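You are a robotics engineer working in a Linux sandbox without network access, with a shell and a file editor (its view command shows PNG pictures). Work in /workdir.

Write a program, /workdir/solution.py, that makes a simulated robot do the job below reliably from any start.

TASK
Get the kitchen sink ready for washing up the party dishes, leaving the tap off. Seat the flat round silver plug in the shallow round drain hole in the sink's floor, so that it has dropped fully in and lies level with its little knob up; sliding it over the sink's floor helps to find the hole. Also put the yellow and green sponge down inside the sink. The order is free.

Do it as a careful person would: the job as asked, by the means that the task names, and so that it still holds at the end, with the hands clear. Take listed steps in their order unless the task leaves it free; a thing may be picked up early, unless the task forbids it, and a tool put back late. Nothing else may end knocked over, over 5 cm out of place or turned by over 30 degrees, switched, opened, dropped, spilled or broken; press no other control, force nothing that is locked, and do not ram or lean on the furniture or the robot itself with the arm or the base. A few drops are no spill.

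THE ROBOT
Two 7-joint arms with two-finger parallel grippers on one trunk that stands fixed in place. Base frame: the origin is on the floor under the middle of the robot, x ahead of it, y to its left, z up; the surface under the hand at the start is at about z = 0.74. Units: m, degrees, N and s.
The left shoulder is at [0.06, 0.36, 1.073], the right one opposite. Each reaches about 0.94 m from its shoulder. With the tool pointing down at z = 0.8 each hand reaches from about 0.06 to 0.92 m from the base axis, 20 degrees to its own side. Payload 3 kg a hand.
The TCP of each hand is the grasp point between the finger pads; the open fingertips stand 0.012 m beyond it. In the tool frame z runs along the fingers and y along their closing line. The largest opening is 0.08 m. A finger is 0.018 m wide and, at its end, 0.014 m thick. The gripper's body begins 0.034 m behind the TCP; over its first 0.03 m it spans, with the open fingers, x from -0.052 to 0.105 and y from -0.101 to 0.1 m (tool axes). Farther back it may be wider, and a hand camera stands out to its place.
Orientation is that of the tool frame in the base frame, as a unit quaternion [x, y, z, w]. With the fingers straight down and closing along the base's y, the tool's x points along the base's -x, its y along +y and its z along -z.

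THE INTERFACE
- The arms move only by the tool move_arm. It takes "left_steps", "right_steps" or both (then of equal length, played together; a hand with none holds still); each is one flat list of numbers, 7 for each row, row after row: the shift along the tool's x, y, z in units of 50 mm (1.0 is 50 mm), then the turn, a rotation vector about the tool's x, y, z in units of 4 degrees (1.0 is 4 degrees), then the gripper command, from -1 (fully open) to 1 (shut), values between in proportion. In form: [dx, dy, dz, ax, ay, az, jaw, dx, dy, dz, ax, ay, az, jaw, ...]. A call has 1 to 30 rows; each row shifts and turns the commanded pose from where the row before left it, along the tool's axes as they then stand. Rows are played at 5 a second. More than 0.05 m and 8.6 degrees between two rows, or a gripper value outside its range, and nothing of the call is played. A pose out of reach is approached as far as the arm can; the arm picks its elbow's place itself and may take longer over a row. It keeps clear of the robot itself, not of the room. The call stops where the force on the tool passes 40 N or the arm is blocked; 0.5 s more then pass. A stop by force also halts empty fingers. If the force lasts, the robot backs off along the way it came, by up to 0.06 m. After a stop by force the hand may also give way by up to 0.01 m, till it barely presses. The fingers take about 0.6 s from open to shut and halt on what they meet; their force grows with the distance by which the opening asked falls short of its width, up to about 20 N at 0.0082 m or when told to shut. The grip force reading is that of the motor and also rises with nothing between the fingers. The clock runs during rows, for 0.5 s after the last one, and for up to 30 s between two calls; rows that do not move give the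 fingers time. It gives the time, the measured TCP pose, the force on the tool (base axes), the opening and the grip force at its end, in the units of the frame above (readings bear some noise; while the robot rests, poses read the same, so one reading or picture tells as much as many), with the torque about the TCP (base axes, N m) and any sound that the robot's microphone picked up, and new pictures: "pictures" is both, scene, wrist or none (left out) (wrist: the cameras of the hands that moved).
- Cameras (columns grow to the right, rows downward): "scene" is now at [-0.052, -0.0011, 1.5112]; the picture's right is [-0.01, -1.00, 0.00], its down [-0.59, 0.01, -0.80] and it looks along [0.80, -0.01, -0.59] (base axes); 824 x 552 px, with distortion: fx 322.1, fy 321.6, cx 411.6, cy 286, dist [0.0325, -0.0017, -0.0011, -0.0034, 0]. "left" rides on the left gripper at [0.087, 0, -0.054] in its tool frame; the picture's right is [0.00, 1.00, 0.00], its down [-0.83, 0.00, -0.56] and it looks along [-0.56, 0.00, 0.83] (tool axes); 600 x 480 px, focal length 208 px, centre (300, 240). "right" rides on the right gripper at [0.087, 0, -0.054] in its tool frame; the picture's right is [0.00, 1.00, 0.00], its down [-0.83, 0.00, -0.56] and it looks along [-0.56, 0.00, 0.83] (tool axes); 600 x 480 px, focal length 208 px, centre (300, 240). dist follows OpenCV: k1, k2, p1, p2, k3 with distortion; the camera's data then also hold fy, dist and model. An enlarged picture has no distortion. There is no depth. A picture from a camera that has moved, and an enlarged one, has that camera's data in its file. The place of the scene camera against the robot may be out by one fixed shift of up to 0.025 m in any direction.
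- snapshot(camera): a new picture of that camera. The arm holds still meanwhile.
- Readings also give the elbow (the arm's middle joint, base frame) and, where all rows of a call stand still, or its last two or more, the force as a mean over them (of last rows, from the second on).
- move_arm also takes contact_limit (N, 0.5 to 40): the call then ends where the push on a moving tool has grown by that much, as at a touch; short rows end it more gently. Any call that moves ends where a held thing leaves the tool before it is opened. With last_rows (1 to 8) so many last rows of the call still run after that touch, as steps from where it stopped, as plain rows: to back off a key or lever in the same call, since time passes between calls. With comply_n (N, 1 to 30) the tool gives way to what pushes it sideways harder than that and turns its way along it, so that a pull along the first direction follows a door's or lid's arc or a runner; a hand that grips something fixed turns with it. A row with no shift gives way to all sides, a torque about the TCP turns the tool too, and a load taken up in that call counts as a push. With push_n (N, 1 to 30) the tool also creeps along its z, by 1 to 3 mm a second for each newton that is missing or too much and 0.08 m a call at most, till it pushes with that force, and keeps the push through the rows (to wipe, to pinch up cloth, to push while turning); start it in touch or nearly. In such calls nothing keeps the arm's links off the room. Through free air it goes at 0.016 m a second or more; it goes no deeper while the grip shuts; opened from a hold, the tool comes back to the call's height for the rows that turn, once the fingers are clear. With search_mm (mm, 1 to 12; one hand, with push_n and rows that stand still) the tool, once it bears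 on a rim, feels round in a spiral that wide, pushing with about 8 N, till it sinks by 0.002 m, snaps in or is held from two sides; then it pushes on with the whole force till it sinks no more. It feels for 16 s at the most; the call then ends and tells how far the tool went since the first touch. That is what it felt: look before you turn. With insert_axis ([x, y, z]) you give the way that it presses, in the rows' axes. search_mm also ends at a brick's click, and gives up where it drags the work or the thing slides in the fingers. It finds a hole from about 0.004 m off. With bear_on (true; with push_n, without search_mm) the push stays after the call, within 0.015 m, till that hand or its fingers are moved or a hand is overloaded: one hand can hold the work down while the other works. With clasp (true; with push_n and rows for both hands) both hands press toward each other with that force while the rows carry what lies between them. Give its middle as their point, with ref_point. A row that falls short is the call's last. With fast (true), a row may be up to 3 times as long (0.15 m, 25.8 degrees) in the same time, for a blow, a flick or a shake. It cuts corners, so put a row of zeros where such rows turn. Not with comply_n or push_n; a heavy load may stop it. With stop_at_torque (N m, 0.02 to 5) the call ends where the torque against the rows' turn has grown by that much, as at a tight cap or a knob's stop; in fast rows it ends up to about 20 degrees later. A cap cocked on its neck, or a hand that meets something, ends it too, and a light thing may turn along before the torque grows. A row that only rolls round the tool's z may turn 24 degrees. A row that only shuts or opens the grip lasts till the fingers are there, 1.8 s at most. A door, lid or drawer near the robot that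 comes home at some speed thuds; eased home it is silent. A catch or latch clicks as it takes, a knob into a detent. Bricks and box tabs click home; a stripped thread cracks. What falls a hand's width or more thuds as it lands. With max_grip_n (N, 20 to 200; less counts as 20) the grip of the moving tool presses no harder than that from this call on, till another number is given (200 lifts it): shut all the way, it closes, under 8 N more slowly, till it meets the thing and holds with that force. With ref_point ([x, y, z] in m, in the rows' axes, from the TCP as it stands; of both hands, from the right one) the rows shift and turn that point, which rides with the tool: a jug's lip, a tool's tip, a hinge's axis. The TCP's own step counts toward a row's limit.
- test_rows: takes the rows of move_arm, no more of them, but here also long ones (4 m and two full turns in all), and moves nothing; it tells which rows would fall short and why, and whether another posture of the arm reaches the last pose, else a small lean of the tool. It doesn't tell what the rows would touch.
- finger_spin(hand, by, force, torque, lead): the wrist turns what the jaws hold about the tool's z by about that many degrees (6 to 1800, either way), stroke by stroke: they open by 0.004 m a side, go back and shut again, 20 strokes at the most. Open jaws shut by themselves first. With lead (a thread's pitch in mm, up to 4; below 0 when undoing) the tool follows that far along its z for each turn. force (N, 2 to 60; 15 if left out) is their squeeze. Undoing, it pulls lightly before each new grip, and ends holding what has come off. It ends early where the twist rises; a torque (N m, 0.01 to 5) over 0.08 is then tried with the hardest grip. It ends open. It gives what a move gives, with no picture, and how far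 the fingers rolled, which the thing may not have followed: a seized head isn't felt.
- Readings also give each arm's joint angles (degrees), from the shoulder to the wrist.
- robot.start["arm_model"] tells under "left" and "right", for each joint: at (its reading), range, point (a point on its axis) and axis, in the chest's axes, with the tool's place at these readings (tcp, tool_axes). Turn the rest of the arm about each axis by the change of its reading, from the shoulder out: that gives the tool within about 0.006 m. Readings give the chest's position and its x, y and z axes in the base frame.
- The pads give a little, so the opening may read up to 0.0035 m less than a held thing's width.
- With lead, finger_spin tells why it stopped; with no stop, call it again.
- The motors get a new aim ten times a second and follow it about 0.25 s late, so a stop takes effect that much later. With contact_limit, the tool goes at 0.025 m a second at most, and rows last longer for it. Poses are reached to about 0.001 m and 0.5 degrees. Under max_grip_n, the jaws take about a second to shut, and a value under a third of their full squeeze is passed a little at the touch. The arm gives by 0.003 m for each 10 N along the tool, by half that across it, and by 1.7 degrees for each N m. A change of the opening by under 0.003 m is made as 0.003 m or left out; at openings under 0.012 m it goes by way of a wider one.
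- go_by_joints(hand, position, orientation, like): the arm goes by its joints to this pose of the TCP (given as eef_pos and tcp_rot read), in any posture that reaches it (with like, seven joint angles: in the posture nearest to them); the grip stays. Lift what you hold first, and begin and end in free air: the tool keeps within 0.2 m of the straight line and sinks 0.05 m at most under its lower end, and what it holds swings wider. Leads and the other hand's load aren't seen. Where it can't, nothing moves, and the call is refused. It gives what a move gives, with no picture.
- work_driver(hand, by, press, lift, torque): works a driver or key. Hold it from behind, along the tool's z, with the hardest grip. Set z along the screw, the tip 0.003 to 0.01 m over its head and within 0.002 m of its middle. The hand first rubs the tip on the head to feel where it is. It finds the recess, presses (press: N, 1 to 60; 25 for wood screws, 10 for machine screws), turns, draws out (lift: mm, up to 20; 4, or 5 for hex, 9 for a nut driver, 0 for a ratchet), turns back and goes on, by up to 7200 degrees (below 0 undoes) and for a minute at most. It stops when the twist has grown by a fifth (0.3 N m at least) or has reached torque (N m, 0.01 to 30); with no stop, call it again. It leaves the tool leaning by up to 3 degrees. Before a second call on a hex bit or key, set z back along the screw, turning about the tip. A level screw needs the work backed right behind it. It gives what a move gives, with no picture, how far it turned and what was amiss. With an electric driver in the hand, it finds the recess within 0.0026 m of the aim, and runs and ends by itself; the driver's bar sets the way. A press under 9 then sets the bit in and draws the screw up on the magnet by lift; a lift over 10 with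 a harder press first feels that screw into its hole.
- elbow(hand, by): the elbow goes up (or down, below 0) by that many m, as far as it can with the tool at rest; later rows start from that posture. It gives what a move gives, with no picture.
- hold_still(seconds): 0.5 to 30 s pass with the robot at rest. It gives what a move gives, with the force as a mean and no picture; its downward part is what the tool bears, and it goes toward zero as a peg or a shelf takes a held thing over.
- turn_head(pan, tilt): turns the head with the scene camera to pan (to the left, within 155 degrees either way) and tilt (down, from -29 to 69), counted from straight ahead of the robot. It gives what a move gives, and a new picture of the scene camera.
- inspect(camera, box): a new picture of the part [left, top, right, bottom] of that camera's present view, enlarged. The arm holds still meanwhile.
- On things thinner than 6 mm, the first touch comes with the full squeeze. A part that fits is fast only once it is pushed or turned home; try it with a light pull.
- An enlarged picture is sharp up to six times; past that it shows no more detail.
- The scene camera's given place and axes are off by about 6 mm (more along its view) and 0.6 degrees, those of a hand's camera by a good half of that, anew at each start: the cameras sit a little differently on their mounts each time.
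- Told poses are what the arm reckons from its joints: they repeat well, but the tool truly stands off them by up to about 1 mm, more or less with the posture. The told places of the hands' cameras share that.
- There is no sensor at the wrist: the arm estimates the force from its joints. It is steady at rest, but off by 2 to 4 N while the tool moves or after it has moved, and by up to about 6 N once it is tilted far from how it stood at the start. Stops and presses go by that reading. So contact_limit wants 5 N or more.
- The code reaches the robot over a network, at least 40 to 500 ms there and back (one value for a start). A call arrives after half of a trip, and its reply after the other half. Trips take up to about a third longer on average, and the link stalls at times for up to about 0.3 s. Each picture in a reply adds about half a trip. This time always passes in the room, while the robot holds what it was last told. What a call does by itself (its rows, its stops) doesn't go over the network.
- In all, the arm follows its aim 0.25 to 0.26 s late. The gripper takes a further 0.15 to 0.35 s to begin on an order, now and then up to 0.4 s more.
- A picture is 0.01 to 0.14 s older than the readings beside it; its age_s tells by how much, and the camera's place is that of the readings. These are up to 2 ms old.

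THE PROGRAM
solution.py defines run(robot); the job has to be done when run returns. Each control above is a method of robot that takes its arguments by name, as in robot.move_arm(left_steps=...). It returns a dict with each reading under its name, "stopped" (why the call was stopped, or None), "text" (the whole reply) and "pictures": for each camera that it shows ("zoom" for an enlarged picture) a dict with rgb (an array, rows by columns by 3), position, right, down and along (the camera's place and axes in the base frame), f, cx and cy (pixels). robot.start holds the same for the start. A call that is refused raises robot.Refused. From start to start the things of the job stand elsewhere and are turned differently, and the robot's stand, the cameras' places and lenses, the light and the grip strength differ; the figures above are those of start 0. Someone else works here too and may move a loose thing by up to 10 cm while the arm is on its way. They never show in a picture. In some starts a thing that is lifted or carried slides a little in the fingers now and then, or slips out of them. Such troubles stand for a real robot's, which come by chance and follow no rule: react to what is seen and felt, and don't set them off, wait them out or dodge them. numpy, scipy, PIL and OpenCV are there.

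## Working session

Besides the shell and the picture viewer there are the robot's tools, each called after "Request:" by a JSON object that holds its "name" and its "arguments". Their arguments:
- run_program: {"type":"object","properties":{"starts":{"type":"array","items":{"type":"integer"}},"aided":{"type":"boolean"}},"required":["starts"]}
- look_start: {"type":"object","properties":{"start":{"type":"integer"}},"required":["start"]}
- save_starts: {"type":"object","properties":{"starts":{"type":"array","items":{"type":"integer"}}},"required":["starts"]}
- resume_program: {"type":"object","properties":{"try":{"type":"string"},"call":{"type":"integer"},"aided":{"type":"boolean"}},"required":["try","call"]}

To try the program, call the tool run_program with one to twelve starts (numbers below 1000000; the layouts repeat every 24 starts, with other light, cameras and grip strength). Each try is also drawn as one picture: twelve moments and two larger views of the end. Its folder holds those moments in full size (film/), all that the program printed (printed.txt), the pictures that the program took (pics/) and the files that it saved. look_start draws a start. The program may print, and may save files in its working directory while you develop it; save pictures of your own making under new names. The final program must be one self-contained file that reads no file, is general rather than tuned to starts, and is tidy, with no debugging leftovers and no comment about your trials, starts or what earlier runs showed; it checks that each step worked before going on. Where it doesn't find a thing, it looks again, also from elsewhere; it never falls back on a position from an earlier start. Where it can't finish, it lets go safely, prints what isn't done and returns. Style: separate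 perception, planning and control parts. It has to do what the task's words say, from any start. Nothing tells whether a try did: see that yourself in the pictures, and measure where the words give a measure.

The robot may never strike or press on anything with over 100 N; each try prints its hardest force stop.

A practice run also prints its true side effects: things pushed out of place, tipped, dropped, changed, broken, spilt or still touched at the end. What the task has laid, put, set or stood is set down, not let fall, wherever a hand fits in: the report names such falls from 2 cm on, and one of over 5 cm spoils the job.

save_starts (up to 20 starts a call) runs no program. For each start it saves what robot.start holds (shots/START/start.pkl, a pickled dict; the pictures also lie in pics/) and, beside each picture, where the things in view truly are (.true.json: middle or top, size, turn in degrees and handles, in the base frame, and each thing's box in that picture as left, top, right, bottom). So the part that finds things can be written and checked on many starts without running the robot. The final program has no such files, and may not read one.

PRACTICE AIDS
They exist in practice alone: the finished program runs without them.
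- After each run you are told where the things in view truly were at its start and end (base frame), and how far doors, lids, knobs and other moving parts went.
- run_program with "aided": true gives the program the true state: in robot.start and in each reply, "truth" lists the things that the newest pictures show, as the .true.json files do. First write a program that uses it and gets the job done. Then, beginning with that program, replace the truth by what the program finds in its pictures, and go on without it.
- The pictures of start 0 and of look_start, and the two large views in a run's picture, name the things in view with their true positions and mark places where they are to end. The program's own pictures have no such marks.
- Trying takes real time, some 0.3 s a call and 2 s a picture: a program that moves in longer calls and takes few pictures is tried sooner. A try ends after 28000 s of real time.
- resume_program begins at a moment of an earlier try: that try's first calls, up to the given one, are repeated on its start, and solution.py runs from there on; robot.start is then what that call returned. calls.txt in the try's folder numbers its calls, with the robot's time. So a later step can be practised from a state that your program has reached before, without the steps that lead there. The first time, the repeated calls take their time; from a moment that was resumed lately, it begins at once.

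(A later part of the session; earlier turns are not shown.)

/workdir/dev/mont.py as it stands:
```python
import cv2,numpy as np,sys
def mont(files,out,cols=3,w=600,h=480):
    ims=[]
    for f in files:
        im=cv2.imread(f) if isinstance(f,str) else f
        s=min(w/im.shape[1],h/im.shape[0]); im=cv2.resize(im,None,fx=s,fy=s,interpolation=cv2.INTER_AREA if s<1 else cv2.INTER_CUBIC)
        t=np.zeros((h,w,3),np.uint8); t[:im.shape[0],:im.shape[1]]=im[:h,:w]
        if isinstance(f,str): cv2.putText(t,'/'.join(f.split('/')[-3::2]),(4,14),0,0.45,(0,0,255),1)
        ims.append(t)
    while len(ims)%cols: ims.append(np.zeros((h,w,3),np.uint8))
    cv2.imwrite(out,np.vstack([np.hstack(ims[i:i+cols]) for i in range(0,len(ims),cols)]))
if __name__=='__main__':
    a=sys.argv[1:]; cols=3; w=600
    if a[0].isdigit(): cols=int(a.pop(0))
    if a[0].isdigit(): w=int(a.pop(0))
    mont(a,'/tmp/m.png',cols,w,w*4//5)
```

View /workdir/start0/pics/000_scene.png

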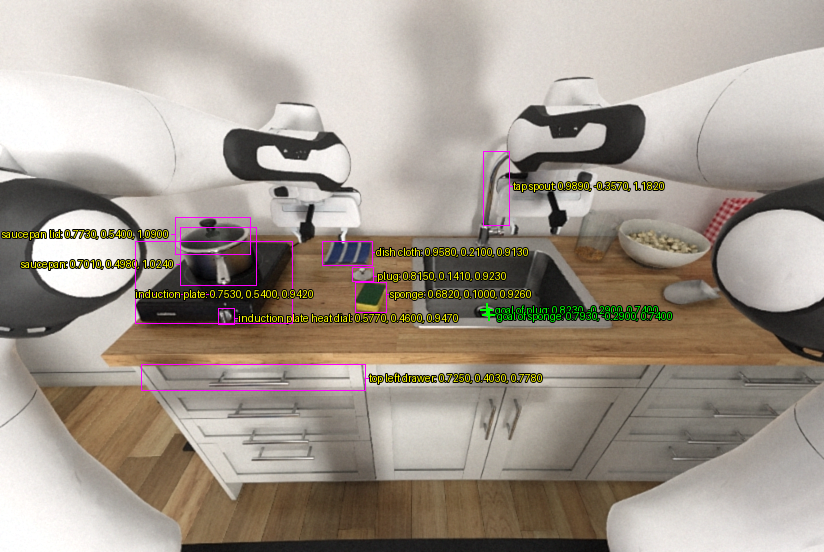

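View /tmp/m.png

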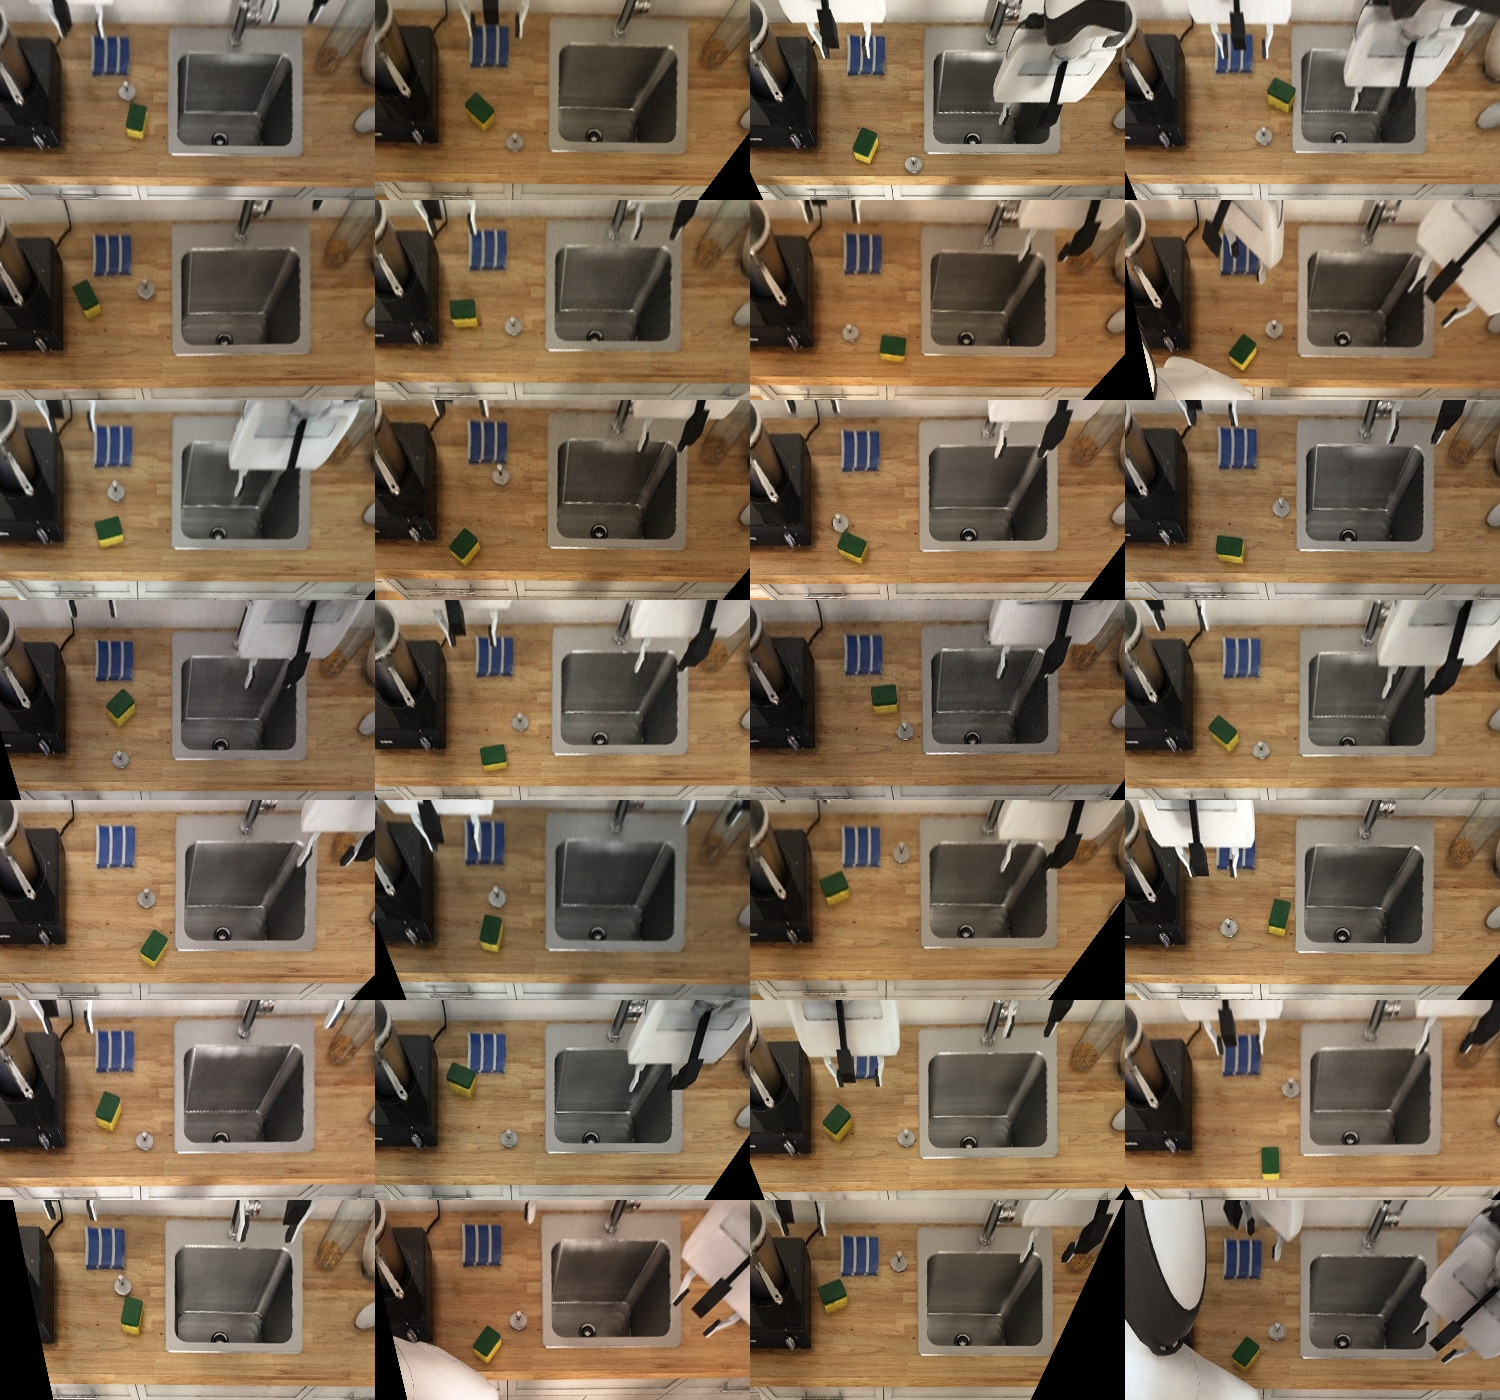

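```bash
cd /workdir; for r in 006_start13 007_start13 008_start13; do echo == $r; cut -c1-230 runs/$r/printed.txt | tail -48; done
```

```text
== 006_start13
offset 0 0
 go [ 0.823 -0.34   0.775] t 17.7 [0.8239, -0.3396, 0.7755] [0.0, 1.0, 0.001, 0.0] F [1.1, -0.3, -1.6] w 0.02 37.7 
 go [ 0.823 -0.34   0.745] t 19.8 [0.8237, -0.3398, 0.7602] [0.0, 1.0, 0.001, 0.0] F [0.1, -1.1, 0.9] w 0.02 37.7 stopped in row 8 (right hand): the force on the tool changed by as muc
   PLUG ([0.824, -0.339, 0.754], 0, [0.74, 0.767], [[0.824, -0.339, 0.763]], [0.068, 0.068, 0.027])
 go [ 0.8237 -0.3398  0.775 ] t 20.7 [0.8233, -0.3397, 0.7738] [0.0, 1.0, 0.001, -0.001] F [-0.8, -0.5, -3.0] w 0.02 38.0 
offset 0 0.075
 go [ 0.823 -0.265  0.775] t 22.0 [0.8225, -0.2653, 0.7743] [0.001, 1.0, 0.0, -0.001] F [0.4, -1.3, -0.5] w 0.02 37.8 
 go [ 0.823 -0.265  0.745] t 24.1 [0.823, -0.2647, 0.7601] [0.0, 1.0, 0.001, 0.0] F [0.5, -0.3, -0.9] w 0.02 37.5 stopped in row 7 (right hand): the force on the tool changed by as muc
   PLUG ([0.823, -0.265, 0.754], 0, [0.74, 0.767], [[0.823, -0.265, 0.763]], [0.068, 0.068, 0.027])
 go [ 0.823  -0.2647  0.775 ] t 25.0 [0.8224, -0.2648, 0.7748] [0.0, 1.0, 0.001, -0.001] F [-0.8, 0.0, -0.6] w 0.02 37.8 
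offset 0 0.002
 go [ 0.823 -0.338  0.775] t 26.2 [0.8229, -0.3382, 0.7752] [0.0, 1.0, -0.001, 0.0] F [1.2, 0.8, -0.3] w 0.02 38.4 
 go [ 0.823 -0.338  0.745] t 28.5 [0.8233, -0.3383, 0.7602] [0.0, 1.0, -0.001, 0.0] F [1.4, 0.1, -1.9] w 0.02 37.5 stopped in row 9 (right hand): the force on the tool changed by as muc
   PLUG ([0.823, -0.338, 0.754], 0, [0.74, 0.767], [[0.823, -0.338, 0.763]], [0.068, 0.068, 0.027])
 go [ 0.8233 -0.3383  0.775 ] t 29.4 [0.8229, -0.3383, 0.7739] [0.0, 1.0, -0.001, -0.001] F [1.1, -0.4, -1.6] w 0.02 37.7 
offset 0 0.004
 go [ 0.823 -0.336  0.775] t 30.3 [0.823, -0.3357, 0.7747] [0.0, 1.0, -0.001, 0.0] F [0.7, -0.1, -0.2] w 0.02 38.1 
 go [ 0.823 -0.336  0.745] t 32.5 [0.8231, -0.3359, 0.7599] [0.0, 1.0, -0.001, 0.0] F [0.5, -0.2, 0.1] w 0.02 38.3 stopped in row 7 (right hand): the force on the tool changed by as muc
   PLUG ([0.823, -0.336, 0.754], 0, [0.74, 0.767], [[0.823, -0.336, 0.763]], [0.068, 0.068, 0.027])
 go [ 0.8231 -0.3359  0.775 ] t 33.3 [0.8227, -0.3357, 0.7756] [0.0, 1.0, -0.001, 0.0] F [0.4, -0.9, -1.1] w 0.02 38.2 
offset 0 0.007
 go [ 0.823 -0.333  0.775] t 34.2 [0.8221, -0.3333, 0.7755] [0.0, 1.0, -0.001, 0.0] F [0.7, -0.9, -1.9] w 0.02 38.0 
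 go [ 0.823 -0.333  0.745] t 36.3 [0.8227, -0.3334, 0.7601] [0.0, 1.0, -0.001, 0.0] F [1.4, -1.4, -0.9] w 0.02 37.8 stopped in row 8 (right hand): the force on the tool changed by as muc
   PLUG ([0.823, -0.333, 0.754], 0, [0.74, 0.767], [[0.823, -0.333, 0.763]], [0.068, 0.068, 0.027])
 go [ 0.8227 -0.3334  0.775 ] t 37.2 [0.8223, -0.3333, 0.7746] [0.0, 1.0, -0.001, -0.001] F [-0.2, -1.1, -0.9] w 0.02 37.8 
offset 0.003 0
 go [ 0.826 -0.34   0.775] t 38.0 [0.8261, -0.3399, 0.7747] [0.0, 1.0, -0.001, 0.0] F [0.8, 0.3, -1.7] w 0.02 37.6 
 go [ 0.826 -0.34   0.745] t 40.1 [0.8258, -0.3397, 0.7602] [0.0, 1.0, -0.001, 0.0] F [-0.6, -0.9, 0.1] w 0.02 38.2 stopped in row 7 (right hand): the force on the tool changed by as muc
   PLUG ([0.826, -0.339, 0.754], 0, [0.74, 0.767], [[0.826, -0.339, 0.763]], [0.068, 0.068, 0.027])
 go [ 0.8258 -0.3397  0.775 ] t 41.1 [0.8252, -0.3396, 0.7735] [0.0, 1.0, 0.003, -0.001] F [1.1, -0.8, -0.9] w 0.02 38.4 
offset -0.003 0
 go [ 0.82  -0.34   0.775] t 41.9 [0.8197, -0.3399, 0.7742] [0.0, 1.0, 0.003, 0.0] F [0.9, 0.0, -1.9] w 0.02 38.0 
 go [ 0.82  -0.34   0.745] t 44.2 [0.8206, -0.3397, 0.7602] [0.0, 1.0, 0.003, 0.0] F [-0.3, -0.2, -0.7] w 0.0197 38.3 stopped in row 8 (right hand): the force on the tool changed by as muc
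   PLUG ([0.82, -0.339, 0.754], 0, [0.74, 0.767], [[0.82, -0.339, 0.763]], [0.068, 0.068, 0.027])
 go [ 0.8206 -0.3397  0.775 ] t 45.2 [0.8197, -0.3395, 0.774] [0.0, 1.0, -0.001, -0.001] F [-0.9, 0.3, 0.1] w 0.0197 38.2 
offset 0 -0.003
 go [ 0.823 -0.343  0.775] t 46.0 [0.8224, -0.3429, 0.7747] [0.0, 1.0, -0.001, -0.001] F [0.4, -1.0, -1.7] w 0.0197 37.9 
 go [ 0.823 -0.343  0.745] t 48.2 [0.8227, -0.3431, 0.7602] [0.0, 1.0, -0.001, -0.001] F [-0.6, -0.6, -0.1] w 0.0197 38.0 stopped in row 7 (right hand): the force on the tool changed by as muc
   PLUG ([0.823, -0.343, 0.754], 0, [0.74, 0.767], [[0.823, -0.343, 0.763]], [0.068, 0.068, 0.027])
 go [ 0.8227 -0.3431  0.775 ] t 49.1 [0.822, -0.3427, 0.7746] [0.0, 1.0, -0.001, -0.001] F [-0.1, 0.0, -2.6] w 0.0197 37.9 
 go [ 0.823 -0.34   0.775] t 49.9 [0.8226, -0.3393, 0.7747] [0.0, 1.0, -0.002, -0.001] F [0.7, -0.8, -2.7] w 0.0197 37.9 
 go [ 0.823 -0.34   0.745] t 52.1 [0.8231, -0.3396, 0.7601] [0.0, 1.0, -0.001, -0.001] F [0.7, -0.4, -0.6] w 0.0197 37.8 stopped in row 8 (right hand): the force on the tool changed by as muc
push t 53.7 [0.8236, -0.3396, 0.7599] [0.0, 1.0, 0.0, 0.001] F [-3.6, -1.0, 8.1] w 0.0197 37.9 
   TEXT []
grip -1 t 56.0 [0.8236, -0.3395, 0.76] [-0.001, 1.0, 0.0, 0.001] F [0.7, 0.1, -0.7] w 0.08 0.1 
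   PLUG ([0.824, -0.34, 0.753], 0, [0.74, 0.767], [[0.824, -0.34, 0.762]], [0.068, 0.068, 0.027])
 go [ 0.823 -0.34   0.82 ] t 58.4 [0.8219, -0.3407, 0.8157] [-0.001, 1.0, 0.0, 0.001] F [0.5, 0.0, -1.3] w 0.08 0.0 
   PLUG ([0.824, -0.34, 0.753], 0, [0.74, 0.767], [[0.824, -0.34, 0.762]], [0.068, 0.068, 0.027])
== 007_start13
offset 0 0 [-0.0004 -0.0005  0.0203] [-0.2, -1.1, 0.2] 0.02
offset 0 0.009 [0.0004 0.0094 0.0202] [0.5, -1.2, 1.4] 0.02
offset 0 0.012 [-0.0003  0.0119  0.0204] [0.8, 0.0, -0.5] 0.02
offset 0 0.015 [-0.0003  0.0147  0.0201] [0.2, -0.4, -0.4] 0.02
offset 0 0.02 [0.0002 0.02   0.02  ] [-0.2, 0.8, 0.2] 0.02
offset 0 0.03 [0.0001 0.0298 0.0201] [0.2, 0.2, -0.2] 0.02
offset 0 0.045 [0.0008 0.0454 0.02  ] [0.3, 0.0, -1.4] 0.02
offset 0 0.06 [-0.001   0.0605  0.0201] [-0.9, 0.2, 0.4] 0.0197
offset 0 0.07 [0.0004 0.0696 0.0203] [0.4, -1.2, -0.3] 0.0197
offset 0 0.08 [0.0003 0.0798 0.02  ] [0.1, 0.3, -0.3] 0.0197
offset 0 0.09 [-0.0002  0.0897  0.02  ] [0.0, -0.7, -0.5] 0.0197
offset 0 0.1 [-0.0005  0.1001  0.02  ] [-1.0, 0.5, -0.9] 0.0197
offset 0 -0.009 [ 0.0008 -0.009   0.0203] [0.6, -1.0, -0.9] 0.0197
offset 0 -0.012 [ 0.0001 -0.012   0.0202] [0.6, 0.0, -1.3] 0.0197
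offset 0 -0.02 [-0.0001 -0.02    0.02  ] [-1.7, -1.0, -1.0] 0.0197
offset 0.006 0 [ 0.0057 -0.0001  0.0204] [0.7, -2.0, 0.5] 0.0197
offset 0.009 0 [ 0.0091 -0.0001  0.02  ] [-0.1, -0.9, 0.1] 0.0197
offset 0.012 0 [0.0125 0.0004 0.0201] [0.6, -0.3, 1.0] 0.0197
offset 0.02 0 [ 0.0198 -0.0001  0.02  ] [0.2, -1.3, -0.1] 0.0197
offset -0.006 0 [-0.0065 -0.0002  0.0199] [1.2, -0.5, 1.2] 0.0197
offset -0.009 0 [-0.0086  0.0002  0.0202] [0.2, -0.7, 0.1] 0.0197
offset -0.012 0 [-0.012  -0.0001  0.0201] [-0.2, 0.4, -0.2] 0.0197
offset -0.02 0 [-0.0202 -0.0001  0.0201] [-0.1, -0.4, 0.1] 0.0197
   PLUG ([0.823, -0.245, 0.753], 0, [0.74, 0.767], [[0.823, -0.245, 0.762]], [0.068, 0.068, 0.027])
offset 0 0 [0.0001 0.0001 0.0116] [0.7, -0.3, 0.6] 0.0
offset -0.01 0 [-0.0094 -0.0001  0.0115] [0.0, -0.7, 0.6] 0.0
offset -0.02 0 [-0.0202  0.0001  0.0116] [-0.3, 0.1, 0.8] 0.0
offset -0.025 0 [-0.0252 -0.0002  0.0118] [-0.1, -0.3, 1.1] 0.0
offset -0.03 0 [-0.0298  0.0003  0.0117] [0.0, -1.5, -0.3] 0.0
offset -0.035 0 [-0.0348 -0.0004  0.0115] [-0.2, -0.5, 0.8] 0.0
offset -0.04 0 [-0.0401  0.0005  0.0117] [0.9, -0.1, 0.4] 0.0
offset -0.05 0 [-0.0495 -0.0003  0.0115] [0.0, 0.5, 2.0] 0.0099
offset -0.06 0 [-0.06   -0.0003  0.0117] [0.4, -1.6, 0.7] 0.0
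== 008_start13
 go [ 0.823 -0.34   0.775] t 17.7 [0.8226, -0.3406, 0.7744] [0.0, 1.0, 0.001, 0.0] F [1.1, -0.2, -1.6] w 0.02 38.0 
 go [ 0.823 -0.34   0.745] t 19.8 [0.8226, -0.3405, 0.7603] [0.0, 1.0, 0.001, 0.0] F [-0.2, -1.1, 0.2] w 0.02 38.3 stopped in row 7 (right hand): the force on the tool changed by as muc
search t 37.0 [0.829, -0.3383, 0.7597] [0.0, 1.0, 0.002, 0.001] F [-4.0, 4.2, 8.3] w 0.0197 37.8 
   TEXT ['the right tool went since the first touch: [0.0059, 0.0021, -0.0001]']
   PLUG ([0.829, -0.338, 0.753], 0, [0.74, 0.767], [[0.829, -0.338, 0.762]], [0.068, 0.068, 0.027])
 go [ 0.823 -0.34   0.775] t 37.9 [0.8217, -0.3434, 0.7695] [0.0, 1.0, -0.003, -0.001] F [1.0, -0.2, -2.3] w 0.0197 38.1 
 go [ 0.823 -0.34   0.745] t 39.7 [0.8222, -0.3431, 0.7602] [0.0, 1.0, -0.003, 0.0] F [0.2, -1.0, -0.7] w 0.0197 37.4 stopped in row 6 (right hand): the force on the tool changed by as muc
push t 42.4 [0.8252, -0.3429, 0.7593] [0.001, 1.0, -0.003, 0.008] F [-11.6, -1.1, 28.1] w 0.0197 38.1 
   TEXT []
   PLUG ([0.825, -0.343, 0.753], 0, [0.74, 0.767], [[0.825, -0.343, 0.762]], [0.068, 0.068, 0.027])
 go [ 0.823 -0.34   0.78 ] t 43.2 [0.8199, -0.3396, 0.7618] [0.001, 1.0, -0.002, -0.007] F [0.7, -1.4, -0.6] w 0.0197 38.3 
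 go [ 0.803 -0.34   0.98 ] t 45.3 [0.8033, -0.3406, 0.9617] [0.001, 1.0, -0.002, -0.008] F [0.1, 0.3, -1.7] w 0.0197 38.1 
 go [ 0.62 -0.1   1.  ] t 48.1 [0.6205, -0.1016, 0.9856] [-0.003, 1.0, -0.002, -0.01] F [0.5, -0.7, -1.4] w 0.0197 37.5 
 go [ 0.62 -0.1   1.15] t 49.8 [0.6233, -0.1013, 1.1353] [-0.003, 1.0, -0.002, -0.01] F [1.3, -0.9, -2.5] w 0.0197 38.2 
 go [ 0.62 -0.    1.2 ] t 54.0 [0.6242, -0.0017, 1.1852] [-0.538, 0.545, 0.459, 0.45] F [2.1, -0.2, -1.0] w 0.0197 38.6 
 go [0.62 0.22 1.2 ] t 57.9 [0.6199, 0.219, 1.2006] [0.58, 0.578, -0.407, 0.406] F [-3.5, 0.4, 1.1] w 0.08 0.1 
   PLUG ([0.624, 0.006, 1.184], 79, [1.138, 1.231], [[0.624, -0.003, 1.186]], [0.068, 0.068, 0.027])
   PLUG ([0.624, 0.005, 1.184], 79, [1.137, 1.231], [[0.624, -0.004, 1.186]], [0.068, 0.068, 0.027])
```

```bash
cd /workdir; ls runs/006_start13/pics/*.png runs/005_start5/pics/*.png runs/007_start13/pics/*.png runs/009_start18/pics/*.png | tr '\n' ' '; cat runs/006_start13/pics/$(ls runs/006_start13/pics | grep json | sed -n 5p)
```

```text
runs/005_start5/pics/000_left.png runs/005_start5/pics/000_right.png runs/005_start5/pics/000_scene.png runs/005_start5/pics/002_right.png runs/005_start5/pics/010_right.png runs/005_start5/pics/013_right.png runs/006_start13/pics/000_left.png runs/006_start13/pics/000_right.png runs/006_start13/pics/000_scene.png runs/006_start13/pics/004_right.png runs/006_start13/pics/009_right.png runs/006_start13/pics/011_right.png runs/006_start13/pics/015_right.png runs/006_start13/pics/019_right.png runs/006_start13/pics/023_right.png runs/006_start13/pics/026_right.png runs/006_start13/pics/030_right.png runs/006_start13/pics/034_right.png runs/006_start13/pics/037_right.png runs/006_start13/pics/045_right.png runs/006_start13/pics/046_zoom.png runs/006_start13/pics/048_right.png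 runs/006_start13/pics/049_zoom.png runs/007_start13/pics/010_right.png runs/007_start13/pics/099_right.png runs/007_start13/pics/100_zoom.png runs/009_start18/pics/000_left.png runs/009_start18/pics/000_right.png runs/009_start18/pics/000_scene.png runs/009_start18/pics/019_right.png runs/009_start18/pics/019_scene.png runs/009_start18/pics/020_right.png runs/009_start18/pics/020_scene.png runs/009_start18/pics/021_right.png runs/009_start18/pics/021_scene.png runs/009_start18/pics/022_scene.png runs/009_start18/pics/023_zoom.png runs/009_start18/pics/025_right.png runs/009_start18/pics/026_zoom.png runs/009_start18/pics/027_right.png runs/009_start18/pics/028_right.png runs/009_start18/pics/030_right.png runs/009_start18/pics/030_scene.png runs/009_start18/pics/032_right.png runs/009_start18/pics/037_right.png runs/009_start18/pics/042_right.png runs/009_start18/pics/043_right.png runs/009_start18/pics/045_right.png {"position": [0.7377, -0.3399, 0.8333], "right": [0.0005, 1.0, -0.0007], "down": [0.8263, -0.0001, 0.5633], "along": [0.5633, -0.0009, -0.8263], "f": 208.4, "cx": 300.0, "cy": 240.0, "age_s": 0.017}
```

```bash
cd /workdir; P=runs/006_start13/pics; python3 dev/mont.py 3 600 $P/000_left.png $P/000_right.png $P/004_right.png $P/009_right.png $P/048_right.png runs/007_start13/pics/099_right.png
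```

```text
(no output)
```

View /tmp/m.png

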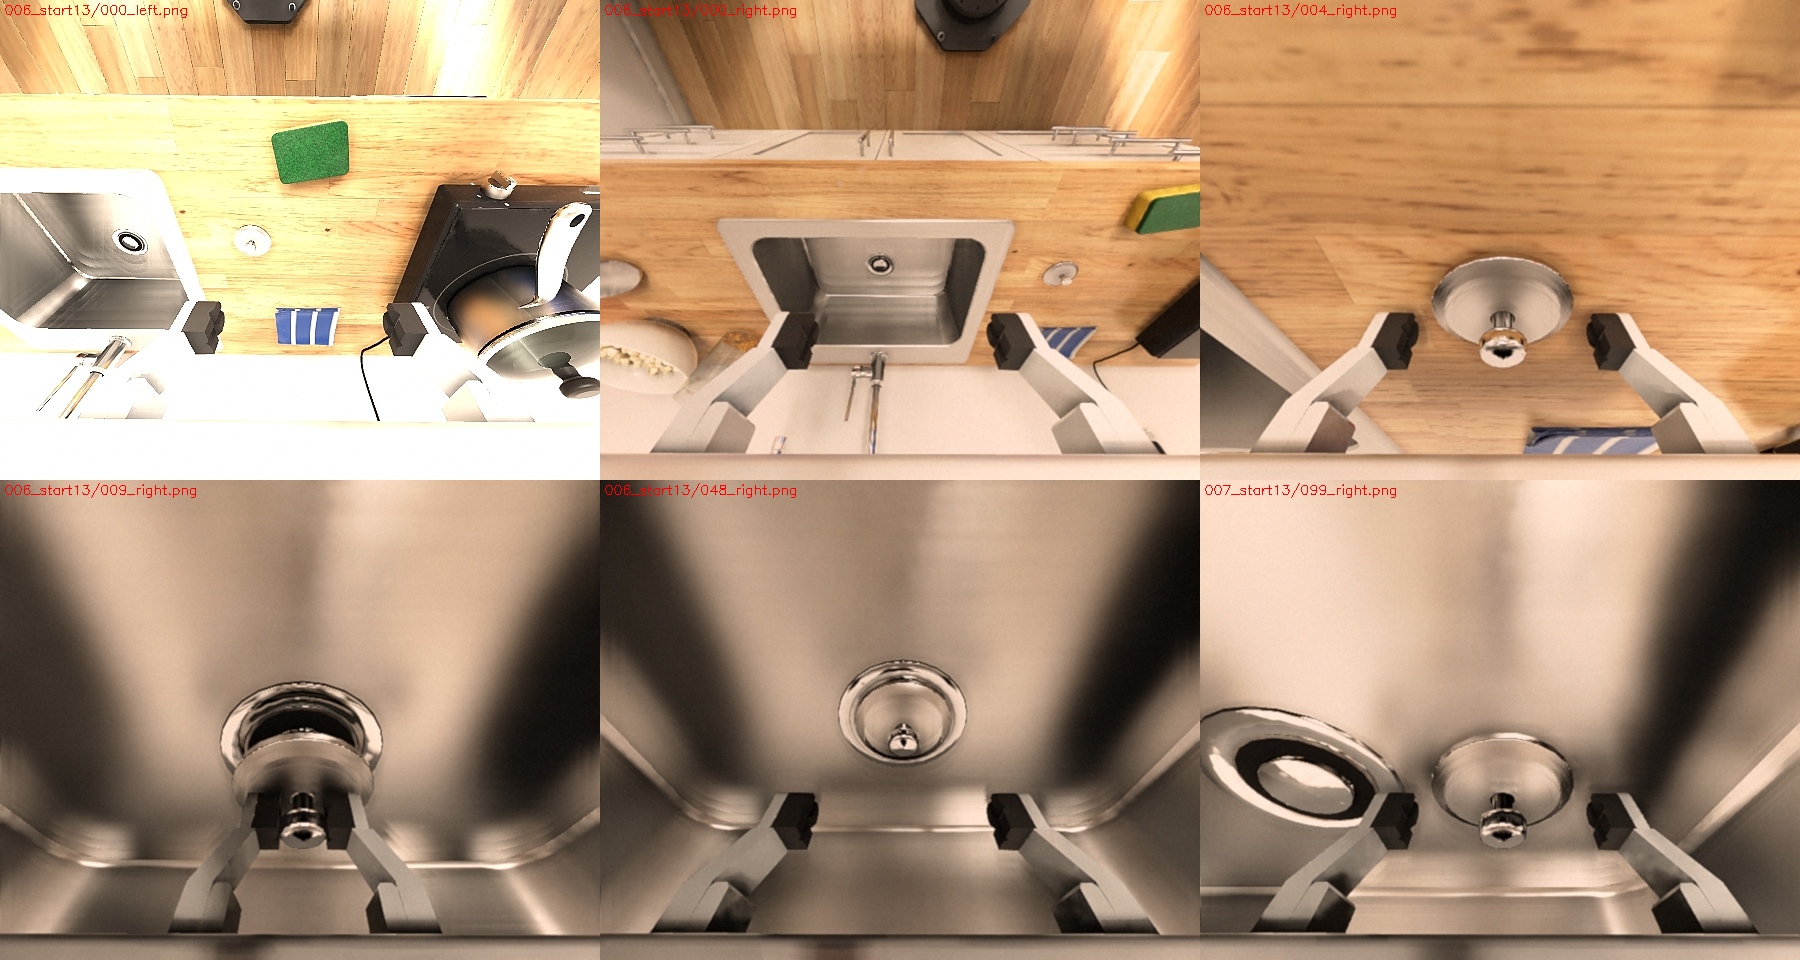

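```bash
mkdir -p /workdir/src; cd /workdir/src; cat > a_head.py <<'E'
"""Get the kitchen sink ready: seat the plug in the drain and set the sponge down in the bowl.

The head camera finds the sink, the hand cameras measure everything that is touched. A thing
that the hand at the sink cannot take upright is first brought to a free spot on the worktop.
Lengths are in metres and angles in degrees, in the base frame unless said otherwise.
"""
from dataclasses import dataclass, replace
from itertools import product

import cv2
import numpy as np
from scipy.optimize import minimize
from scipy.spatial.transform import Rotation

# The sink unit, in its own frame: from the middle of the bowl, u toward the wall, v to the left.
WORKTOP_Z = 0.91
FLOOR_Z = 0.74
WORKTOP_FRONT, WALL = -0.32, 0.29
BOWL_HALF = np.array([0.173, 0.218])
BOWL_CORNER = 0.04
RIM_FRONT, RIM_BACK, RIM_SIDE = -0.215, 0.28, 0.265
DRAIN_UV = np.array([0.03, 0.0])
DRAIN_RADIUS = 0.045
DRAIN_GAP = (0.0205, 0.0285)  # the black ring that shows while the drain is open
TAP_PIPES = np.array([[[0.235, 0.0, 0.91], [0.235, 0.0, 1.26]],
                      [[0.235, 0.0, 1.26], [0.14, -0.165, 1.26]],
                      [[0.14, -0.165, 1.26], [0.14, -0.165, 1.15]],
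                      [[0.235, -0.06, 0.96], [0.235, -0.06, 1.09]]])
TAP_RADIUS = 0.025

# The things to be handled.
PLUG, SPONGE = "plug", "sponge"
PLUG_RADIUS, PLUG_EDGE_HEIGHT, PLUG_HEIGHT = 0.033, 0.003, 0.027
KNOB_RADIUS = 0.01
SPONGE_SIZES = [(0.092, 0.062, 0.032), (0.092, 0.032, 0.062), (0.062, 0.032, 0.092)]  # as it may lie


# ------------------------------------------------------------------------------------------------
# Geometry
# ------------------------------------------------------------------------------------------------

def heading(angle):
    """The horizontal unit vector at this angle from the base's x."""
    return np.array([np.cos(np.radians(angle)), np.sin(np.radians(angle))])


def bearing(vector):
    return float(np.degrees(np.arctan2(vector[1], vector[0])))


def plane_axes(angle):
    """The two horizontal axes, as rows, of a frame turned by this angle."""
    return np.array([heading(angle), heading(angle + 90)])


def lifted(xy, z):
    xy = np.asarray(xy, float)
    return np.concatenate([xy, np.full(xy.shape[:-1] + (1,), z)], axis=-1)


def distance(a, b):
    return np.linalg.norm(np.asarray(a) - b, axis=-1)


def segment_distance(points, a, b):
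    share = np.clip((points - a) @ (b - a) / max((b - a) @ (b - a), 1e-9), 0, 1)
    return distance(points, a + share[..., None] * (b - a))


@dataclass(frozen=True)
class Sink:
    centre: np.ndarray
    yaw: float

    @property
    def drain(self):
        return self.world(DRAIN_UV)

    def world(self, uv):
        return self.centre + np.asarray(uv) @ plane_axes(self.yaw)

    def local(self, xy):
        return (np.asarray(xy) - self.centre) @ plane_axes(self.yaw).T

    def with_drain_at(self, xy):
        return replace(self, centre=self.centre + xy - self.drain)

    def inside_bowl(self, xy):
        """How far inside the bowl's walls these points are; below zero outside."""
        over = np.abs(self.local(xy)) - (BOWL_HALF - BOWL_CORNER)
        return BOWL_CORNER - np.linalg.norm(np.maximum(over, 0), axis=-1) - np.minimum(over.max(-1), 0)

    def inside_rim(self, xy):
        """How far inside the outer edge of the steel rim these points are."""
        u, v = np.moveaxis(self.local(xy), -1, 0)
        return np.minimum(np.minimum(u - RIM_FRONT, RIM_BACK - u), RIM_SIDE - np.abs(v))

    def inside_worktop(self, xy):
        """How far these points are from the worktop's front edge and from the wall."""
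        u = self.local(xy)[..., 0]
        return np.minimum(u - WORKTOP_FRONT, WALL - u)

    def surface(self, xy):
        return FLOOR_Z if self.inside_bowl(xy) > 0 else WORKTOP_Z


@dataclass(frozen=True)
class Thing:
    kind: str
    xy: np.ndarray
    base: float  # height of the surface that it lies on
    size: tuple  # length, width, height
    yaw: float = 0.0  # of its length

    @property
    def radius(self):
        return PLUG_RADIUS if self.kind == PLUG else np.hypot(*self.size[:2]) / 2

    @property
    def in_bowl(self):
        return self.base == FLOOR_Z

    def corners(self):
        outline = self.xy + np.array(list(product((-0.5, 0.5), repeat=2))) * self.size[:2] @ plane_axes(self.yaw)
        return np.vstack([lifted(outline, self.base), lifted(outline, self.base + self.size[2])])


E
cat > b_see.py <<'E'
# ------------------------------------------------------------------------------------------------
# Perception
# ------------------------------------------------------------------------------------------------

class View:
    """A picture with its camera. Convex bodies given as hidden_by are masked out."""

    def __init__(self, picture, hidden_by=()):
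        self.rgb = np.float32(picture["rgb"])
        self.origin = np.array(picture["position"], float)
        self.axes = np.array([picture[name] for name in ("right", "down", "along")], float)
        self.focal = np.array([picture["f"], picture.get("fy", picture["f"])], float)
        self.middle = np.array([picture["cx"], picture["cy"]], float)
        self.distortion = picture.get("dist", np.zeros(5))
        self.open = np.ones(self.rgb.shape[:2], np.uint8)
        for corners in hidden_by:
            cv2.fillConvexPoly(self.open, cv2.convexHull(np.int32(self.project(corners))), 0)

    def project(self, points):
        x, y, depth = np.moveaxis((points - self.origin) @ self.axes.T, -1, 0)
        x, y = np.clip(np.array([x, y]) / np.maximum(depth, 1e-4), -4, 4)
        k1, k2, p1, p2, k3 = self.distortion
        r2 = np.minimum(x * x + y * y, 4)
        gain = 1 + k1 * r2 + k2 * r2 ** 2 + k3 * r2 ** 3
        bent = np.stack([x * gain + 2 * p1 * x * y + p2 * (r2 + 2 * x * x),
                         y * gain + 2 * p2 * x * y + p1 * (r2 + 2 * y * y)], axis=-1)
        return self.middle + self.focal * bent

    def pixel_size(self, point):
        return distance(point, self.origin) / self.focal[0]

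    def cast(self, points, z):
        """Where the lines of sight through these points meet the level z."""
        rays = points - self.origin
        return self.origin[:2] + rays[..., :2] * (z - self.origin[2]) / rays[..., 2:]


class Patch:
    """A square of a level surface, resampled from a view as if seen from straight above."""

    def __init__(self, view, centre, half, z, cell=None):
        self.view, self.z = view, z
        self.cell = cell or float(np.clip(view.pixel_size(lifted(centre, z)), 0.0005, 0.003))
        steps = np.arange(-half, half, self.cell)
        self.xy = centre + np.stack(np.meshgrid(steps, steps, indexing="ij"), axis=-1)
        pixels = np.float32(view.project(lifted(self.xy, z)))
        self.rgb = cv2.remap(view.rgb, pixels, None, cv2.INTER_LINEAR, borderMode=cv2.BORDER_REPLICATE)
        self.seen = cv2.remap(view.open, pixels, None, cv2.INTER_NEAREST) > 0
        red, green, blue = np.moveaxis(np.log(cv2.GaussianBlur(self.rgb, (0, 0), 0.8) + 8), -1, 0)
        self.brightness, self.warmth, self.greenness = green, red - blue, 2 * green - red - blue

    def offsets(self, reach):
        """The offsets of a kernel's cells from its middle."""
        steps = np.arange(-np.ceil(reach / self.cell), np.ceil(reach / self.cell) + 1) * self.cell
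        return np.stack(np.meshgrid(steps, steps, indexing="ij"), axis=-1)

    def annulus(self, inner, outer):
        radius = distance(self.offsets(outer + self.cell), 0)
        return np.clip(np.minimum(radius - inner, outer - radius) / self.cell + 0.5, 0, 1)

    def average(self, field, kernel, least_seen=0.5):
        """The kernel's mean of the field around every cell, over the cells that are seen."""
        def total(image, weights):
            return cv2.filter2D(np.float32(image), -1, np.float32(weights), borderType=cv2.BORDER_CONSTANT)
        weights = np.abs(kernel)
        seen = np.maximum(total(self.seen, weights), least_seen * weights.sum())
        return total(field * self.seen, kernel) / seen

    def peak(self, score, allowed=True):
        """The place and the value of the highest score."""
        score = np.where(allowed, score, -np.inf)
        index = np.unravel_index(np.argmax(score), score.shape)
        return self.xy[index], float(score[index])

    def fill(self, outline):
        """The share of each cell that the convex hull of these points covers."""
        cells = (outline - self.xy[0, 0])[:, ::-1] / self.cell
        mask = np.zeros(self.seen.shape, np.uint8)
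        cv2.fillConvexPoly(mask, cv2.convexHull(np.int32(np.round(cells * 16))), 255, cv2.LINE_AA, 4)
        return mask / np.float32(255)

    def level(self, field, where, percentile=50):
        values = field[where & self.seen]
        return float(np.percentile(values, percentile)) if values.size else 0.0


def opened(mask, cells):
    return cv2.morphologyEx(np.uint8(mask), cv2.MORPH_OPEN, np.ones((cells, cells), np.uint8)) > 0


def closed(mask, cells):
    return cv2.morphologyEx(np.uint8(mask), cv2.MORPH_CLOSE, np.ones((cells, cells), np.uint8)) > 0


def wood_mask(patch, where):
    """Wood is told from steel by its warmth, judged against the warmest part of this region."""
    typical = patch.level(patch.warmth, where, 70)
    return patch.warmth > max(typical - 0.36, 0.5 * typical)


def sponge_mask(patch):
    """Its green and its yellow both have more green than the mean of red and blue."""
    return patch.greenness > patch.level(patch.greenness, patch.seen) + 0.33


def cloth_mask(patch):
    blue = patch.warmth < -0.25
    return closed(opened(blue, 3), int(0.04 / patch.cell))


def roundness(patch, radius, width):
    """For every cell, how well edges follow a circle of this radius around it: 0 to 1."""
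    image = np.log(cv2.GaussianBlur(patch.rgb, (0, 0), 0.7) + 25)
    slope = cv2.Sobel(image, cv2.CV_32F, 0, 1) / 8 + 1j * cv2.Sobel(image, cv2.CV_32F, 1, 0) / 8
    edges = (slope ** 2).mean(-1) / ((np.abs(slope) ** 2).mean(-1) + 0.06 ** 2)
    ring = patch.annulus(radius - width / 2, radius + width / 2)
    offsets = patch.offsets(radius + width / 2 + patch.cell)
    twice = 2 * np.arctan2(offsets[..., 1], offsets[..., 0])
    along = patch.average(edges.real, ring * np.cos(twice)) + patch.average(edges.imag, ring * np.sin(twice))
    return along * 2 / np.pi


def find_sink(view):
    """Match the outline of the steel rim in the wooden worktop."""
    patch = Patch(view, np.array([0.75, 0.0]), 1.0, WORKTOP_Z, 0.005)
    wood = wood_mask(patch, distance(patch.xy, [0.6, 0.0]) < 0.45)
    offsets = patch.offsets(0.45)
    best, best_score = None, 0.7
    for yaw in np.arange(-70, 70.1, 1.0):
        model = Sink(np.zeros(2), yaw)
        depth = model.inside_rim(offsets)
        before_wall = model.local(offsets)[..., 0] < RIM_BACK - 0.05
        steel = patch.average(~wood, (depth > 0) & (depth < 0.03), 0.8)
        around = patch.average(wood, (depth < 0) & (depth > -0.03) & before_wall, 0.8)
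        centre, score = patch.peak(steel + around - 1)
        if score > best_score:
            best, best_score = Sink(centre, yaw), score
    return best


E
cd /workdir; cat > dev/t1.py <<'E'
import pickle,json,os,sys,time
exec(open('src/a_head.py').read()+open('src/b_see.py').read())
def load(i):
    s=pickle.load(open(f'shots/{i}/start.pkl','rb')); T={}
    for c in ['scene','left','right']:
        for t in json.load(open(f'shots/{i}/pics/000_{c}.true.json'))['things']: T[t['name']]=t
    return s,T
if __name__=='__main__':
  for i in sorted(map(int,os.listdir('shots'))):
    s,T=load(i); k=T['sink bowl inside']; t=time.time()
    r=find_sink(View(s['pictures']['scene']))
    print(i, r and (np.round(r.centre-k['top'][:2],3), r.yaw-k['yaw']-90), round(time.time()-t,1), T.get('tap spout',{}).get('now'))
E
python3 dev/t1.py
```

```text
0 (array([-0.008,  0.01 ]), np.float64(0.0)) 3.6 60.0
1 (array([ 0.007, -0.02 ]), np.float64(0.0)) 3.8 60.0
2 (array([ 0.002, -0.015]), np.float64(0.0)) 3.7 None
3 (array([0.002, 0.015]), np.float64(0.0)) 3.7 None
4 (array([-0.003, -0.01 ]), np.float64(0.0)) 3.5 None
5 (array([0.012, 0.   ]), np.float64(0.0)) 3.5 60.0
6 (array([-0.008,  0.   ]), np.float64(0.0)) 3.7 None
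7 (array([-0.001, -0.015]), np.float64(1.0)) 3.5 None
8 (array([ 0.017, -0.005]), np.float64(0.0)) 3.5 None
9 (array([ 0.022, -0.01 ]), np.float64(0.0)) 3.6 60.0
10 (array([0.012, 0.005]), np.float64(0.0)) 3.6 None
11 (array([ 0.012, -0.005]), np.float64(0.0)) 3.5 None
12 (array([-0.023, -0.005]), np.float64(0.0)) 3.4 None
13 (array([-0.003, -0.025]), np.float64(0.0)) 3.5 None
14 (array([ 0.002, -0.005]), np.float64(0.0)) 3.6 None
15 (array([-0.008, -0.015]), np.float64(0.0)) 3.4 None
16 (array([ 0.012, -0.025]), np.float64(0.0)) 3.6 None
17 (array([ 0.007, -0.005]), np.float64(0.0)) 3.5 60.0
18 (array([0.027, 0.   ]), np.float64(0.0)) 3.6 None
19 (array([ 0.002, -0.005]), np.float64(0.0)) 3.6 60.0
20 (array([ 0.007, -0.02 ]), np.float64(0.0)) 3.4 None
21 (array([0.002, 0.005]), np.float64(0.0)) 3.4 None
22 (array([-0.013,  0.   ]), np.float64(0.0)) 3.5 60.0
23 (array([-0.003, -0.04 ]), np.float64(0.0)) 3.6 None
24 (array([0.007, 0.015]), np.float64(0.0)) 3.6 None
31 (array([0.004, 0.1  ]), np.float64(-90.0)) 3.5 None
42 (array([-0.003,  0.01 ]), np.float64(0.0)) 3.4 None
55 (array([-0.001, -0.025]), np.float64(0.0)) 3.4 None
```

```bash
cd /workdir; cat > dev/t2.py <<'E'
exec(open('dev/t1.py').read().split("if __name__")[0])
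o=[]
for i in (31,55,12,6):
    s,T=load(i); v=View(s['pictures']['scene'])
    p=Patch(v,np.array([0.75,0.]),1.0,WORKTOP_Z,0.005); w=wood_mask(p,distance(p.xy,[0.6,0])<0.45)
    print(i,p.level(p.warmth,distance(p.xy,[0.6,0])<0.45,70))
    o.append(np.vstack([np.uint8(p.rgb[::-1,::-1,::-1]),cv2.cvtColor(np.uint8(w[::-1,::-1]*255),cv2.COLOR_GRAY2BGR)]))
cv2.imwrite('/tmp/m.png',np.hstack(o))
E
python3 dev/t2.py
```

```text
31 0.7041164040565491
55 0.5211997032165527
12 0.5291041135787964
6 0.8491439819335938
```

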